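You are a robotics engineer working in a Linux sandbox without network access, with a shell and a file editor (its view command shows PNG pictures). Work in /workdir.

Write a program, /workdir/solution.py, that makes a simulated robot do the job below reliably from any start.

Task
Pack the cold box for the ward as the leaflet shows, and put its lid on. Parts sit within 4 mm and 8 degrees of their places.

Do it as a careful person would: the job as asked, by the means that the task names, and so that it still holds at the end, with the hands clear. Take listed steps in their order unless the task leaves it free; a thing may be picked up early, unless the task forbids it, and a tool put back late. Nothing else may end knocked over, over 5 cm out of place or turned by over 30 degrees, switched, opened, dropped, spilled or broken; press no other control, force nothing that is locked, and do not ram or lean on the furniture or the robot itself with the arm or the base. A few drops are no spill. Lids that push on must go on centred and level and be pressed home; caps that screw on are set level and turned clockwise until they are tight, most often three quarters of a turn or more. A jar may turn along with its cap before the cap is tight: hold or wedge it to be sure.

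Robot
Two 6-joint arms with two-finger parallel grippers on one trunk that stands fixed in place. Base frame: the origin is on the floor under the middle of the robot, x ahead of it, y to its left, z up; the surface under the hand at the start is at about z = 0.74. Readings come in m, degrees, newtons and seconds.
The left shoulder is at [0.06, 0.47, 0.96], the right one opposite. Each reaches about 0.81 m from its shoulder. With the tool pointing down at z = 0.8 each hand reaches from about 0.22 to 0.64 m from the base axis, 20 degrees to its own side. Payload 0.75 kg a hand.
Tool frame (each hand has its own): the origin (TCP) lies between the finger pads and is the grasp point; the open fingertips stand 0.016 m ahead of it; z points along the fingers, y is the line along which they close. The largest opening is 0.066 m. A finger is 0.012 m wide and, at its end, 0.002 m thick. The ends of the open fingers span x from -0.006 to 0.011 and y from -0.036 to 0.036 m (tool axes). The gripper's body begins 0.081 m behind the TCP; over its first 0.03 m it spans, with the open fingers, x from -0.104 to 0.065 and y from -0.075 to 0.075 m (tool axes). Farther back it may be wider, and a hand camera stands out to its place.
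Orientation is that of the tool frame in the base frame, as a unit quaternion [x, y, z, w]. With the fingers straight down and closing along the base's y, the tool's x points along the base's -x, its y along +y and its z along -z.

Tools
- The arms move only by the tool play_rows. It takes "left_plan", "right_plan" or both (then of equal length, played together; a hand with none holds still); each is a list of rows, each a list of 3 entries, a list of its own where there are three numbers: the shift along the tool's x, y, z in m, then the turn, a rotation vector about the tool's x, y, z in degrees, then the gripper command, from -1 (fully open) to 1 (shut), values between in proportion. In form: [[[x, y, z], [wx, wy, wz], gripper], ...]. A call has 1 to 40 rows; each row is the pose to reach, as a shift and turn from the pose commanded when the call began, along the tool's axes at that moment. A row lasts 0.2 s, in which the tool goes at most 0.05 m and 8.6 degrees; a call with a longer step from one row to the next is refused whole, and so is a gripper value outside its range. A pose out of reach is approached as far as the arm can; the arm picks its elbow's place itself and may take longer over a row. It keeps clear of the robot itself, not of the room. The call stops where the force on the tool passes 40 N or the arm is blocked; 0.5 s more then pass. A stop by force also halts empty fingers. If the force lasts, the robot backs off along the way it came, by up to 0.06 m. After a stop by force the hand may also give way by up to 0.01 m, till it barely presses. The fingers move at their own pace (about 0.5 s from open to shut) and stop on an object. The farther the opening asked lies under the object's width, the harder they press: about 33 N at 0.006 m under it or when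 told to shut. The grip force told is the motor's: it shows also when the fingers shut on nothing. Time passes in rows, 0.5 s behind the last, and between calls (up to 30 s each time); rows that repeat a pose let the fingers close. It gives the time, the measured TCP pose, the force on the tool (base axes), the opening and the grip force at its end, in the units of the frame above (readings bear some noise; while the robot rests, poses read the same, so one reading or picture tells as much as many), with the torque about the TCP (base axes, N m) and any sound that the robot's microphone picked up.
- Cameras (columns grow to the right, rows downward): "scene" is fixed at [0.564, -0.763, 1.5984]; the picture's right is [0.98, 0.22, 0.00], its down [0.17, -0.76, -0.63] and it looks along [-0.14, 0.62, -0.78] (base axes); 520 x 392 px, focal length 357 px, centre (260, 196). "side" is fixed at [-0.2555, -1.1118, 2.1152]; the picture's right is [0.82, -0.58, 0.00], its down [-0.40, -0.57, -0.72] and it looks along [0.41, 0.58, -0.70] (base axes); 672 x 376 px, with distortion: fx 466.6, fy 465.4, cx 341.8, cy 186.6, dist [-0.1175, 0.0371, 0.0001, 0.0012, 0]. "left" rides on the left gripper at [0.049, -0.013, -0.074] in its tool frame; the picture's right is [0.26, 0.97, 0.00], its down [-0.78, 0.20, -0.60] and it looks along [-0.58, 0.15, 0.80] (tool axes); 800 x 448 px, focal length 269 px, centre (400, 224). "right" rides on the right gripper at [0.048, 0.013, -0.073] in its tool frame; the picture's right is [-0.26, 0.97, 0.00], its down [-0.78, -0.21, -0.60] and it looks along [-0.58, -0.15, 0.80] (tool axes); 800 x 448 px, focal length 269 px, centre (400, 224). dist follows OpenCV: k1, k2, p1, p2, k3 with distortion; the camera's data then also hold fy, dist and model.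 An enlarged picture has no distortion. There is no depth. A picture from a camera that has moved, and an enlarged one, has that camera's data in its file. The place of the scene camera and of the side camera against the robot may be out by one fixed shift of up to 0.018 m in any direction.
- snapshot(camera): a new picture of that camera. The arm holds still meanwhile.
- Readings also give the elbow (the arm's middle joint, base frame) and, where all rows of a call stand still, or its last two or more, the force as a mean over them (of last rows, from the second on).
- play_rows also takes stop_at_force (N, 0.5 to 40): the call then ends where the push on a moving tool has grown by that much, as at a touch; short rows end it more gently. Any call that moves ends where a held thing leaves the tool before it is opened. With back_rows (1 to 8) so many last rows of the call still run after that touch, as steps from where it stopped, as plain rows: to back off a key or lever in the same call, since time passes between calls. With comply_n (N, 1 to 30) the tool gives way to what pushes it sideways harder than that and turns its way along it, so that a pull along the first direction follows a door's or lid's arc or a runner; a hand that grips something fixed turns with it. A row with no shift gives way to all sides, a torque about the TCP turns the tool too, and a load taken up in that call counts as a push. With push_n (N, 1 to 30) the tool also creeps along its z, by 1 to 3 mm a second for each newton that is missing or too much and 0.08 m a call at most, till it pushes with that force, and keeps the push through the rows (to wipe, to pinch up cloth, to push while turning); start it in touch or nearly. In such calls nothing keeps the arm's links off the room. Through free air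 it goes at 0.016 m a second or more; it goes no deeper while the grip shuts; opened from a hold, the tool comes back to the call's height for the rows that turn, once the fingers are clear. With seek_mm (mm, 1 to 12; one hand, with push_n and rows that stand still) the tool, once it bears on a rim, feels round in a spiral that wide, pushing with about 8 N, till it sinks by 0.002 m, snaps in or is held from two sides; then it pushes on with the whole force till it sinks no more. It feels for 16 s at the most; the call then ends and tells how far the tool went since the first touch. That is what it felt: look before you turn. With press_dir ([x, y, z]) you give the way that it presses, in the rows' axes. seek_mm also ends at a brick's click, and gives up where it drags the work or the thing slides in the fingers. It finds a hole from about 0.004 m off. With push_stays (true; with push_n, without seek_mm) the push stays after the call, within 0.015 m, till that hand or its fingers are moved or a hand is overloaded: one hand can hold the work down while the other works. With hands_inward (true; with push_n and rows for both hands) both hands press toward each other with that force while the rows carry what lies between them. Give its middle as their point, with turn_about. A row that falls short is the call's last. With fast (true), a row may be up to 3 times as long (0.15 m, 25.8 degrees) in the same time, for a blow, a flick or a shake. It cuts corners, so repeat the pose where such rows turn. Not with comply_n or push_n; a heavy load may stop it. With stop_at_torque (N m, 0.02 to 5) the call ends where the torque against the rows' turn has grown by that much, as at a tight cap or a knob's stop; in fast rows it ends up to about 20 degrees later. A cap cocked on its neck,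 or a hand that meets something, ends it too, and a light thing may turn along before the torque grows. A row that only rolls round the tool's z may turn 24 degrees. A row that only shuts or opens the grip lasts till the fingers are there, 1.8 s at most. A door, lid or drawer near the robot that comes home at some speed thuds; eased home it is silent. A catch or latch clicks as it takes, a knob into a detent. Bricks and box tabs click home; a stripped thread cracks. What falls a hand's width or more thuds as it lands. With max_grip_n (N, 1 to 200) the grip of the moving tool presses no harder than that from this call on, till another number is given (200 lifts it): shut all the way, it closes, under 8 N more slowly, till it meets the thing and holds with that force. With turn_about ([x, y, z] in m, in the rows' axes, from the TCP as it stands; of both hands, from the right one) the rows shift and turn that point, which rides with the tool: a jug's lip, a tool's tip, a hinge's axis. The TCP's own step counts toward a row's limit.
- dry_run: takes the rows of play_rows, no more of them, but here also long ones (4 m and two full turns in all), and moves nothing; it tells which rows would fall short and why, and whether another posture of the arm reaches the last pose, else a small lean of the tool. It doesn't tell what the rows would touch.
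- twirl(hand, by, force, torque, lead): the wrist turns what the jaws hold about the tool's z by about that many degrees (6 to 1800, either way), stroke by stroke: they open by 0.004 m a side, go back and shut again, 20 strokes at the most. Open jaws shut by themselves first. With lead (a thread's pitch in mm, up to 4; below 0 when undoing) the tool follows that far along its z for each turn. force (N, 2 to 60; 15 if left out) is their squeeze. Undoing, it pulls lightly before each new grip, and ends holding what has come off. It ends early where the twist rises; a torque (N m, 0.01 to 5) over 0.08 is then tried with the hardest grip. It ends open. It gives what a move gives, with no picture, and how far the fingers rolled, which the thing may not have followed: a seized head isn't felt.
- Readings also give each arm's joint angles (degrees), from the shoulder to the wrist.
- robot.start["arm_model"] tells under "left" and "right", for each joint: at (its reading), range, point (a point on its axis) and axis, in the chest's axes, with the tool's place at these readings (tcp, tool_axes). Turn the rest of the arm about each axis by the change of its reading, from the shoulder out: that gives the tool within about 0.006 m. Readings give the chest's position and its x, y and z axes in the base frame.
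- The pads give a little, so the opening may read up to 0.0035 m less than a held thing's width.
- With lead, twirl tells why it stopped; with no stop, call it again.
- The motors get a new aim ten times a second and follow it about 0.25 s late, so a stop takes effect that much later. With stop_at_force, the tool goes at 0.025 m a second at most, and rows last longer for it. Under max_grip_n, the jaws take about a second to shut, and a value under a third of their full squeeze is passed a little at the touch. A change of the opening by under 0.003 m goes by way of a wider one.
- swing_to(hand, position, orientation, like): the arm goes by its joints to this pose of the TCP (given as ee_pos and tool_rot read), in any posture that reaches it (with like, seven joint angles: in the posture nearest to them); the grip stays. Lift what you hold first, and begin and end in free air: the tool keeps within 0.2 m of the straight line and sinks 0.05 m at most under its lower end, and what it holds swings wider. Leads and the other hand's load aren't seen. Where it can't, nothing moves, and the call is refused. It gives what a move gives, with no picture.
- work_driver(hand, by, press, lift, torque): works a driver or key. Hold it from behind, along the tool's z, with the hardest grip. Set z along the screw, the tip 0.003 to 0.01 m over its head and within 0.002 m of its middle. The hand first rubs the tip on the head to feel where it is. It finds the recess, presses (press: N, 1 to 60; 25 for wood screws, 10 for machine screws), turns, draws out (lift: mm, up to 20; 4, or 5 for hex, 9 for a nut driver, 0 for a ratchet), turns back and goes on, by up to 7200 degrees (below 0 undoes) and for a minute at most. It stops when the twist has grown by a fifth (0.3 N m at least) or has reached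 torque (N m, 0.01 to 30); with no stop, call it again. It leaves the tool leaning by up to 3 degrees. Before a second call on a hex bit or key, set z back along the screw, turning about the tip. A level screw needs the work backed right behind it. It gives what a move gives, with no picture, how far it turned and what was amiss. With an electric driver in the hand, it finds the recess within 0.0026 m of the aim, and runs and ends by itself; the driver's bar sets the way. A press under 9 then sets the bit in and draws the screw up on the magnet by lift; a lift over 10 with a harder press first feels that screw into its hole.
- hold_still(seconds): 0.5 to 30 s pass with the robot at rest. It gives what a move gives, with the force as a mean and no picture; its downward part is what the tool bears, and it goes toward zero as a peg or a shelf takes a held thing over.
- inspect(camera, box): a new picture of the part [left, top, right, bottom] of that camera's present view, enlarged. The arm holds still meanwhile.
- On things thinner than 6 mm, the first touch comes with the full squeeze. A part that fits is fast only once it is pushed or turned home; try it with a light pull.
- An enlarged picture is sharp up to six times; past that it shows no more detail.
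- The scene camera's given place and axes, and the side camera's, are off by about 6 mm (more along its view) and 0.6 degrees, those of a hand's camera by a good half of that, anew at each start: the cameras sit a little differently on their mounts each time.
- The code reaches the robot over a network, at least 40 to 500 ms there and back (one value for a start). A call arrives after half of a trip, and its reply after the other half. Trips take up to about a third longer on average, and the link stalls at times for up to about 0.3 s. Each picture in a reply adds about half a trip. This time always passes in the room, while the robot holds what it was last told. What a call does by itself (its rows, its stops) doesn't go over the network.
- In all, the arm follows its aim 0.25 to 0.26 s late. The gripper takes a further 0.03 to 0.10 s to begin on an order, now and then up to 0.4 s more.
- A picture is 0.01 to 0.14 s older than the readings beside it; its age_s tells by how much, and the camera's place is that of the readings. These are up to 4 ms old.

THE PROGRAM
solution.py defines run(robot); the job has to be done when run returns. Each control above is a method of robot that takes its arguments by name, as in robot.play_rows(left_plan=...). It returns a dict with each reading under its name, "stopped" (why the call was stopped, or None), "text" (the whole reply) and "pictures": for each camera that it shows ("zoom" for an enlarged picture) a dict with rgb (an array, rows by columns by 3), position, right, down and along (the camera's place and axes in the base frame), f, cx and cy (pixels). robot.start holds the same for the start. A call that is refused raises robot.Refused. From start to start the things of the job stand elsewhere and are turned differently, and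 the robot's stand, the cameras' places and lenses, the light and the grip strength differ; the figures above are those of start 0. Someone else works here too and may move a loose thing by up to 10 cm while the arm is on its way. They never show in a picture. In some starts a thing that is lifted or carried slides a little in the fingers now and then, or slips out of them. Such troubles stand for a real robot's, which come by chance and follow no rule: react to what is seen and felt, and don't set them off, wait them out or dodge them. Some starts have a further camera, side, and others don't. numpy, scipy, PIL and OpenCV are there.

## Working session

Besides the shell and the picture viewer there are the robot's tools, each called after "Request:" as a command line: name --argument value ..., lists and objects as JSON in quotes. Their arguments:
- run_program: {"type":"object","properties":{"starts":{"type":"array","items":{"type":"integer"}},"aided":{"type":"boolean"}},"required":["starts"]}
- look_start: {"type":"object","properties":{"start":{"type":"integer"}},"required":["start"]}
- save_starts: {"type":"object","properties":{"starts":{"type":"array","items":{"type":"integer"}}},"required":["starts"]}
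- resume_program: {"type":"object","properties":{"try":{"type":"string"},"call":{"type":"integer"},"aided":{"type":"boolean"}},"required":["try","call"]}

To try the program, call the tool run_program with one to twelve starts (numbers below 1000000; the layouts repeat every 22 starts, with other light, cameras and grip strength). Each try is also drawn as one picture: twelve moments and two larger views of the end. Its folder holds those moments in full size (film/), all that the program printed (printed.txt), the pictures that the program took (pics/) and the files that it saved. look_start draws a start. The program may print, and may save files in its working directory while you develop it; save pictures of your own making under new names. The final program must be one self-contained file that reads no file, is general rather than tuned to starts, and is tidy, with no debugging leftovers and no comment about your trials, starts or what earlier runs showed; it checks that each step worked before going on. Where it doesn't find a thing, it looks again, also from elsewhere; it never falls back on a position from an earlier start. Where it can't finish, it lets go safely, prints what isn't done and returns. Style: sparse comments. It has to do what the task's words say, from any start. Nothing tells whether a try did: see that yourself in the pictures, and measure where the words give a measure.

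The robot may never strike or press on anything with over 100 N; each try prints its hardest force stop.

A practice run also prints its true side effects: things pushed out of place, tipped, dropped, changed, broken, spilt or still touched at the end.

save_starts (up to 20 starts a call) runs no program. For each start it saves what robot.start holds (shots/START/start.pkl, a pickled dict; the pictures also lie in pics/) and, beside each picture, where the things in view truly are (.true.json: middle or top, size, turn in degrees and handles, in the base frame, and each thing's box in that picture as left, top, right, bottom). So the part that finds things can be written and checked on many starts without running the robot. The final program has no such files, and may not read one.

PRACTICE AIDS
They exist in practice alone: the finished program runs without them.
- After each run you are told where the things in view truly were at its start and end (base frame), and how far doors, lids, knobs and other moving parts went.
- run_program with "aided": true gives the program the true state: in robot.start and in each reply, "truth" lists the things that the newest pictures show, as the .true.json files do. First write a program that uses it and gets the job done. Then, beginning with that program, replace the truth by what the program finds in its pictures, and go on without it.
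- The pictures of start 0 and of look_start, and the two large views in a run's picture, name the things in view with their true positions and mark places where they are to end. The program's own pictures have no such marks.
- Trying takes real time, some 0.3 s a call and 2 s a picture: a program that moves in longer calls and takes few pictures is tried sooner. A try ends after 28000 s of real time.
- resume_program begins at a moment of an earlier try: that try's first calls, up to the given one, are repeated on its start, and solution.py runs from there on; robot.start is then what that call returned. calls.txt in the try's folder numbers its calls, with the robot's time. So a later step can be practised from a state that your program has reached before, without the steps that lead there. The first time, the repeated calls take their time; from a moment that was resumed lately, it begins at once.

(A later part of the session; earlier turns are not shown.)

```bash
cd /workdir && ls && wc -l src/*.py dev/*.py tools/*.py && cat src/a_geom.py src/b_vision.py
```

```text
debug.txt
dev
exp
mk.sh
pics
runs
shots
solution.py
src
start0
tools
view
   173 src/a_geom.py
   246 src/b_vision.py
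   226 src/c_parts.py
   335 src/d_arm.py
   198 src/e_scene.py
   302 src/f_plan.py
   403 src/g_job.py
    87 dev/rec.py
    23 tools/chist.py
    91 tools/dbg.py
     4 tools/ed.py
    24 tools/map.py
    21 tools/ov.py
    16 tools/rect.py
    13 tools/sheet.py
    46 tools/sim.py
    17 tools/t1.py
    18 tools/t10.py
    31 tools/t11.py
    26 tools/t12.py
    13 tools/t13.py
    15 tools/t14.py
    14 tools/t15.py
    16 tools/t16.py
    33 tools/t2.py
     6 tools/t20.py
    12 tools/t21.py
    13 tools/t22.py
    32 tools/t23.py
    46 tools/t3.py
    22 tools/t4.py
    48 tools/t5.py
    13 tools/t6.py
     8 tools/t7.py
    23 tools/t8.py
    16 tools/t9.py
    11 tools/tab.py
  2641 total
"""Packs the cold box as its leaflet shows: cool packs, insert, vials, logger, lid."""
import contextlib
import functools
import itertools

import cv2
import numpy as np
from scipy.spatial import ConvexHull
from scipy.spatial.transform import Rotation

TABLE = 0.74
UP = np.array([0.0, 0.0, 1.0])
norm = np.linalg.norm


# ---------------------------------------------------------------- geometry

def pose(p=(0, 0, 0), R=None):
    T = np.eye(4)
    T[:3, 3] = p
    if R is not None:
        T[:3, :3] = R
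    return T


def rot(axis, deg):
    c, s = np.cos(np.radians(deg)), np.sin(np.radians(deg))
    i, j = {"x": (1, 2), "y": (2, 0), "z": (0, 1)}[axis]
    T = np.zeros(np.shape(deg) + (4, 4)) + np.eye(4)
    T[..., i, i] = T[..., j, j] = c
    T[..., j, i], T[..., i, j] = s, -s
    return T


def at(x, y, z, yaw=0.0):
    return pose((x, y, z)) @ rot("z", yaw)


def inv(T):
    return pose(-T[:3, :3].T @ T[:3, 3], T[:3, :3].T)


def xf(T, P):
    if T.ndim > 2:
        return np.asarray(P) @ T[..., :3, :3].swapaxes(-1, -2) + T[..., None, :3, 3]
    return np.asarray(P) @ T[:3, :3].T + T[:3, 3]


def expm(w):
    return cv2.Rodrigues(np.asarray(w, float))[0]


def logm(R):
    return Rotation.from_matrix(R).as_rotvec()


def shifted(T, d):
    T = T.copy()
    T[..., :3, 3] += d
    return T


def raised(T, dz):
    return shifted(T, np.multiply.outer(dz, UP))


def backed(T, d):
    return shifted(T, -d * T[..., :3, 2])


def blend(A, B, t):
    return pose(A[:3, 3] + t * (B[:3, 3] - A[:3, 3]), expm(t * logm(B[:3, :3] @ A[:3, :3].T)) @ A[:3, :3])


def gap(A, B):
    """Distance in m and angle in degrees between two poses."""
    return norm(A[:3, 3] - B[:3, 3]), np.degrees(norm(logm(A[:3, :3] @ B[:3, :3].T)))


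def yaw_of(T):
    return np.degrees(np.arctan2(T[1, 0] - T[0, 1], T[0, 0] + T[1, 1]))


def tilt_of(T):
    return np.degrees(np.arccos(np.clip(T[..., 2, 2], -1, 1)))


def wrap(deg):
    return (deg + 180) % 360 - 180


def unit(v):
    return v / np.maximum(norm(v, axis=-1, keepdims=True), 1e-12)


def turned(T, point, a, b):
    """A pose turned about one of its own points, so that its direction a comes to lie along b."""
    a = T[:3, :3] @ a
    R = expm(unit(np.cross(a, b)) * np.arccos(np.clip(a @ b, -1, 1))) @ T[:3, :3]
    return pose(xf(T, point) - R @ point, R)


def ring(r, z, n=40, x=0.0, y=0.0):
    a = np.arange(n) * 2 * np.pi / n
    return np.stack([x + r * np.cos(a), y + r * np.sin(a), np.full(n, z)], 1)


def rounded(hx, hy, r, z, x=0.0, y=0.0, n=5):
    out = []
    for k, (sx, sy) in enumerate([(1, 1), (-1, 1), (-1, -1), (1, -1)]):
        a = np.radians(90 * k + np.linspace(0, 90, n))
        out.append(np.stack([x + sx * (hx - r) + r * np.cos(a), y + sy * (hy - r) + r * np.sin(a), np.full(n, z)], 1))
    return np.vstack(out)


def corners(lo, hi):
    return np.array(list(itertools.product(*zip(lo, hi))), float)


def filleted(hx, hy, z0, z1, r, fillet):
    layers = []
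    for a in np.radians([0, 30, 60, 90]):
        inset, rise = fillet * (1 - np.sin(a)), fillet * (1 - np.cos(a))
        layers += [rounded(hx - inset, hy - inset, max(r - inset, 1e-5), z) for z in (z0 + rise, z1 - rise)]
    return np.vstack(layers)


def planes(P):
    """Half-spaces n.x + d <= 0 of the convex hull of the points."""
    return np.unique(ConvexHull(P).equations.round(6), axis=0)


def prism(hx, hy, z0, z1, r=0.0, x=0.0, y=0.0, n=5):
    return np.vstack([rounded(hx, hy, max(r, 1e-5), z, x, y, n) for z in (z0, z1)])


def drum(r, z0, z1):
    return np.vstack([ring(r, z0), ring(r, z1)])


def lattice(C, counts):
    """Points on the faces of a solid with eight corners."""
    t = np.stack(np.meshgrid(*[np.linspace(0, 1, n) for n in counts], indexing="ij"), -1).reshape(-1, 3)
    t = t[((t == 0) | (t == 1)).any(1)]
    return np.where(corners((0, 0, 0), (1, 1, 1)) > 0, t[:, None], 1 - t[:, None]).prod(2) @ C


def distance(P, slabs):
    """Signed distance from points to upright slabs (hx, hy, z0, z1, corner radius, x, y)."""
    hx, hy, z0, z1, r, x, y = slabs.T
    dx, dy = np.abs(P[:, :1] - x) - hx + r, np.abs(P[:, 1:2] - y) - hy + r
    dz = np.maximum(z0 - P[:, 2:], P[:, 2:] - z1)
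    flat = np.hypot(np.maximum(dx, 0), np.maximum(dy, 0)) + np.minimum(np.maximum(dx, dy), 0) - r
    return (np.hypot(np.maximum(flat, 0), np.maximum(dz, 0)) + np.minimum(np.maximum(flat, dz), 0)).min(1)


def moved(T, solids, grow=0.0):
    M = inv(T)
    return [S @ M - [0, 0, 0, grow] for S in solids]


def hidden(eye, P, solids, skip=0.0015):
    """Whether the sight line from the eye to each point passes through a solid."""
    out = np.zeros(len(P), bool)
    D = P - eye
    end = 1 - skip / norm(D, axis=1)
    for S in solids:
        a, b = S[:, :3] @ eye + S[:, 3], D @ S[:, :3].T
        t = -a / np.where(np.abs(b) < 1e-12, 1e-12, b)
        enter = np.maximum(np.where(b < 0, t, 0).max(1), 0)
        leave = np.minimum(np.where(b >= 0, t, 1).min(1), end)
        out |= enter < leave
    return out


# ---------------------------------------------------------------- pictures

# Each colour is a stretch in the plane of log(R/G) and log(B/G), with its width.
COLOURS = {
    "blue": ((-0.12, 0.29), (-0.62, 0.52), 0.065),
    "cyan": ((-0.30, 0.10), (-0.72, 0.22), 0.035),
    "board": ((-0.19, 0.15), (-0.33, 0.21), 0.035),
    "yellow": ((0.08, -0.48), (0.19, -1.5), 0.09),
    "orange": ((0.23, -0.29), (0.6, -0.9), 0.1),
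    "grey": ((-0.02, 0.02), (0.05, -0.04), 0.07),
}
BRIGHT = ("cyan", "yellow", "orange")
SHADES = {"foam": (0.0, 0.8), "dark": (0.0, 0.58), "black": (0.0, 0.42), "white": (0.55, 9.0)}


def chroma(rgb):
    L = np.log(rgb + 6.0)
    return L[..., 0] - L[..., 1], L[..., 2] - L[..., 1]


def white_point(rgb):
    """Tint and brightness of the grey surfaces in a picture."""
    x = rgb[::4, ::4].reshape(-1, 3).astype(np.float32)
    c = np.stack(chroma(x), 1)
    ok = (x.max(1) > 90) & (x.max(1) < 245) & (np.abs(c).max(1) < 0.25)
    if ok.sum() < 50:
        return np.array([0.0, -0.05, 150.0])
    return np.append(np.median(c[ok], 0), np.median(x[ok, 1]))


class View:
    def __init__(self, pic, T=None, white=None, blockers=()):
        self.rgb = np.asarray(pic["rgb"], np.float32)
        self.f, self.c = pic["f"], np.array([pic["cx"], pic["cy"]]) - 0.5
        self.T = camera_pose(pic) if T is None else T
        self.white = white_point(self.rgb) if white is None else white
        self.blockers = list(blockers)
        self.size = np.array(self.rgb.shape[1::-1])
        self.smooth = cv2.GaussianBlur(self.rgb, (0, 0), 0.7)
        self.maps = {}

    @property
    def eye(self):
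        return self.T[:3, 3]

    def project(self, P):
        Q = (np.asarray(P) - self.eye) @ self.T[:3, :3]
        return self.c + self.f * Q[..., :2] / np.maximum(Q[..., 2:], 1e-3)

    def depth(self, P):
        return (np.asarray(P) - self.eye) @ self.T[:3, 2]

    def rays(self, uv):
        d = (np.asarray(uv, float) - self.c) / self.f
        return np.concatenate([d, np.ones_like(d[..., :1])], -1) @ self.T[:3, :3].T

    def on_plane(self, uv, z):
        d = self.rays(uv)
        return self.eye + d * (z - self.eye[2]) / np.minimum(d[..., 2:], -1e-3)

    def inside(self, P, margin=3):
        uv = self.project(P)
        return (self.depth(P) > 0.02) & ((uv > margin) & (uv < self.size - 1 - margin)).all(-1)

    def sees(self, P, others=()):
        return self.inside(P) & ~hidden(self.eye, P, self.blockers + list(others))

    def likeness(self, rgb, name):
        """How much pixels look like one of the colours named, allowing for channels that are burnt out."""
        out = [self.nearness(rgb, n) for n in name.split("|")]
        out += [self.nearness(rgb * (1 + np.clip(rgb - 225, 0, 25) / 80), n) for n in name.split("|") if n in BRIGHT]
        return np.max(out, 0)

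    def nearness(self, rgb, name):
        u, v = chroma(rgb)
        if name == "glossy cyan":
            u, v = u - self.white[0], v - self.white[1]
            return np.clip((-u - 1.6 * v - 0.035 - 2 / (rgb[..., 1] + 6)) / 0.06, 0, 1) * (v > -0.06) * (u < -0.08)
        a, b, width = COLOURS.get(name, COLOURS["grey"])
        u, v, du, dv = u - self.white[0] - a[0], v - self.white[1] - a[1], b[0] - a[0], b[1] - a[1]
        t = np.clip((u * du + v * dv) / (du * du + dv * dv), 0, 1)
        light = rgb.max(-1) / self.white[2]
        if name in SHADES:
            width = width + 3.0 / (rgb[..., 1] + 6)
        p = np.exp(-((u - t * du) ** 2 + (v - t * dv) ** 2) / (2 * width ** 2))
        lo, hi = SHADES.get(name, (0.2, 9.0))
        return p * np.clip((light - lo) / 0.1 + 1, 0, 1) * np.clip((hi - light) / 0.1, 0, 1)

    def colour(self, name):
        if name not in self.maps:
            self.maps[name] = self.likeness(self.smooth, name).astype(np.float32)
        return self.maps[name]


def camera_pose(pic):
    U, _, V = np.linalg.svd(np.stack([pic["right"], pic["down"], pic["along"]], 1))
    return pose(pic["position"], U @ V)


def sample(image, uv):
    uv = np.asarray(uv, np.float32)
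    flat = uv.reshape(-1, uv.shape[-2], 2)
    out = cv2.remap(image, flat, None, cv2.INTER_LINEAR, borderMode=cv2.BORDER_REPLICATE)
    return out.reshape(uv.shape[:-1] + image.shape[2:])


# ---------------------------------------------------------------- fitting shapes to edges

class Edge:
    """The outline of a convex part, or a closed curve on a face (counter-clockwise about its normal)."""

    def __init__(self, points, inner, outer=None, normal=None, line=False, shade=0, extra=False, keep=None, glossy=False):
        self.points, self.inner, self.outer = np.asarray(points, float), inner, outer
        self.normal = None if normal is None else np.broadcast_to(np.asarray(normal, float), self.points.shape)
        self.line, self.shade, self.extra, self.keep, self.glossy = line, shade, extra, keep, glossy

    def samples(self, view, T, spacing):
        """Points in the part's frame, their pixels and the outward normals in the picture."""
        W = xf(T, self.points)
        uv = view.project(W)
        if self.normal is None:
            order = cv2.convexHull(uv.astype(np.float32), returnPoints=False).ravel()[::-1]
        else:
            order = np.arange(len(W))
        after = np.roll(order, -1)
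        run = np.concatenate([[0], np.cumsum(np.minimum(norm(uv[after] - uv[order], axis=1), 1500))])
        count = int(np.clip(run[-1] / spacing, 12, 220))
        s = (np.arange(count) + 0.5) * run[-1] / count
        k = np.clip(np.searchsorted(run, s) - 1, 0, len(order) - 1)
        t = ((s - run[k]) / np.maximum(run[k + 1] - run[k], 1e-9))[:, None]
        A, B = self.points[order[k]], self.points[after[k]]
        P = A + t * (B - A)
        d = unit(uv[after[k]] - uv[order[k]])
        ok = (view.depth(W[order[k]]) > 0.005) & (view.depth(W[after[k]]) > 0.005)
        if self.normal is not None:
            facing = (unit(view.eye - xf(T, P)) * (self.normal[order[k]] @ T[:3, :3].T)).sum(1)
            ok &= facing > 0.15
        if self.keep:
            ok &= self.keep(P)
        return P[ok], view.project(xf(T, P[ok])), np.stack([-d[ok, 1], d[ok, 0]], 1)


class Shape:
    def __init__(self, edges, solids, centre):
        self.edges, self.solids, self.centre = edges, solids, np.asarray(centre, float)


def find_steps(view, edge, uv, n, reach):
    """Offset along each normal at which the picture shows this edge, how clearly, and whether its colour spills over."""
    s = np.arange(-reach - 4, reach + 5.0)
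    far = sample(view.smooth, uv[:, None] + np.arange(-reach - 4, reach + 15.0)[:, None] * n[:, None])
    C, spill = far[:, :len(s)], np.zeros(len(uv), bool)
    u, v = chroma(C)
    if edge.line:
        peak = cv2.GaussianBlur((C[..., 0] + C[..., 1]) / 2 - C[..., 2], (0, 0), 1.2, sigmaY=1e-3)[:, 3:-3]
        strength = np.maximum(peak[:, 1:-1], 0)
        score = np.clip(strength / 30, 0, 1) * np.clip((view.white[1] - v[:, 4:-4]) / 0.3, 0, 1)
    else:
        peak = norm(C[:, 4:-2] - C[:, 2:-4], axis=2)
        strength = peak[:, 1:-1]
        like = view.likeness(far if edge.glossy else C, edge.inner)
        score = 1.0
        if edge.glossy:
            gain = np.cumsum(1.4 * like - 0.4, 1)
            ahead = np.max([gain[:, 6 + k:len(s) - 2 + k] for k in range(13)], 0) - gain[:, 6:len(s) - 2]
            score, spill, like = np.exp(-ahead / 1.5), like[:, reach + 7:reach + 10].mean(1) > 0.5, like[:, :len(s)]
        score = score * np.maximum(like[:, 2:-6], like[:, 1:-7])
        if edge.outer:
            score = score * view.likeness(C[:, 7:-1], edge.outer)
        elif not edge.shade:
            score = score * (1 - 0.9 * np.minimum(like[:, 8:], like[:, 6:-2]))
        if edge.shade:
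            grey = C.mean(2)
            score = score * np.clip(edge.shade * (grey[:, 2:-6] - grey[:, 6:-2]) / (0.1 * grey[:, 4:-4] + 4), 0, 1)
        else:
            score = score * np.sqrt(np.clip(strength / (0.25 * C[:, 4:-4].mean(2) + 8), 0, 1))
        if edge.inner not in SHADES:
            strength = strength * np.hypot(u[:, 5:-3] - u[:, 3:-5], v[:, 5:-3] - v[:, 3:-5])
    a, b, c = peak[:, :-2], peak[:, 1:-1], peak[:, 2:]
    score = score * ((b >= a) & (b > c))
    rank = score * np.sqrt(strength) * np.exp(-0.5 * (s[4:-4] / (0.9 * reach)) ** 2)
    i, j = np.arange(len(uv)), rank.argmax(1)
    a, b, c = a[i, j], b[i, j], c[i, j]
    return s[4 + j] + np.clip(0.5 * (a - c) / np.minimum(a - 2 * b + c, -1e-6), -1, 1), score[i, j], spill


def measure(view, shape, T, reach, others=(), spacing=4):
    """Visible edge points of a shape, where the picture shows them, their normals and weights."""
    solids = moved(T, shape.solids, -0.0017) + list(others)
    out = []
    for edge in shape.edges:
        P, uv, n = edge.samples(view, T, spacing)
        ok = view.sees(xf(T, P), solids)
        if ok.any():
            P, uv, n = P[ok], uv[ok], n[ok]
            offset, score, spill = find_steps(view, edge, uv, n, reach)
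            if edge.glossy and edge.extra:
                score = score * (np.abs(unit(view.eye - xf(T, P)) @ T[:3, 0]) > 0.16)
            ok = (score > 0.2) | spill | (not edge.extra)
            out.append((P[ok], (uv + offset[:, None] * n)[ok], n[ok], 1.0 * (score[ok] > 0.2)))
    if not out:
        return np.zeros((0, 3)), np.zeros((0, 2)), np.zeros((0, 2)), np.zeros(0)
    return tuple(np.concatenate(x) for x in zip(*out))


class Fit:
    def __init__(self, T, count, total, info):
        self.T, self.count, self.total, self.info = T, count, total, info
        self.share = count / max(total, 1)
        self.merit = count * self.share ** 2

    def good(self, share=0.5, count=25):
        return self.share >= share and self.count >= count


def spread(shift, height, tilt, yaw):
    """Information matrix of a pose that is known within so many m and degrees."""
    return np.diag(1 / np.array([shift, shift, height, *np.radians([tilt, tilt, yaw])]) ** 2)


def fit(views, shape, T, info, others=(), doubt=0.008, prior=None):
    """Pose of a shape that suits its edges in the views and a prior belief; T may be off by doubt."""
    prior = T if prior is None else prior
    widest = max(doubt * v.f / max(v.depth(xf(T, shape.centre)), 0.05) for v in views)
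    for reach in [r for r in (40, 27, 18, 12, 8) if r < 1.25 * widest] + [5, 3, 3]:
        found = [(v,) + measure(v, shape, T, reach, others) for v in views]
        for _ in range(4):
            centre = xf(T, shape.centre)
            e = np.concatenate([centre - xf(prior, shape.centre), logm(T[:3, :3] @ prior[:3, :3].T)])
            H, g, count, total = info.copy(), -info @ e, 0, 0
            for view, P, target, n, w in found:
                W = xf(T, P)
                uv = view.project(W)
                r = (n * (target - uv)).sum(1)
                dz = -(n * (uv - view.c)).sum(1, keepdims=True)
                G = np.hstack([n * view.f, dz]) @ view.T[:3, :3].T / view.depth(W)[:, None]
                J = np.hstack([G, np.cross(W - centre, G)])
                k = w / (1 + (r / (0.3 * reach)) ** 2) ** 2 / (0.5 * reach) ** 2
                H, g = H + (J.T * k) @ J, g + J.T @ (k * r)
                count, total = count + int(((np.abs(r) < 1.3) & (w > 0)).sum()), total + len(r)
            d = np.linalg.solve(H, g)
            R = expm(d[3:]) @ T[:3, :3]
            T = pose(centre + d[:3] - R @ shape.centre, R)
    return Fit(T, count, total, H - info)
```

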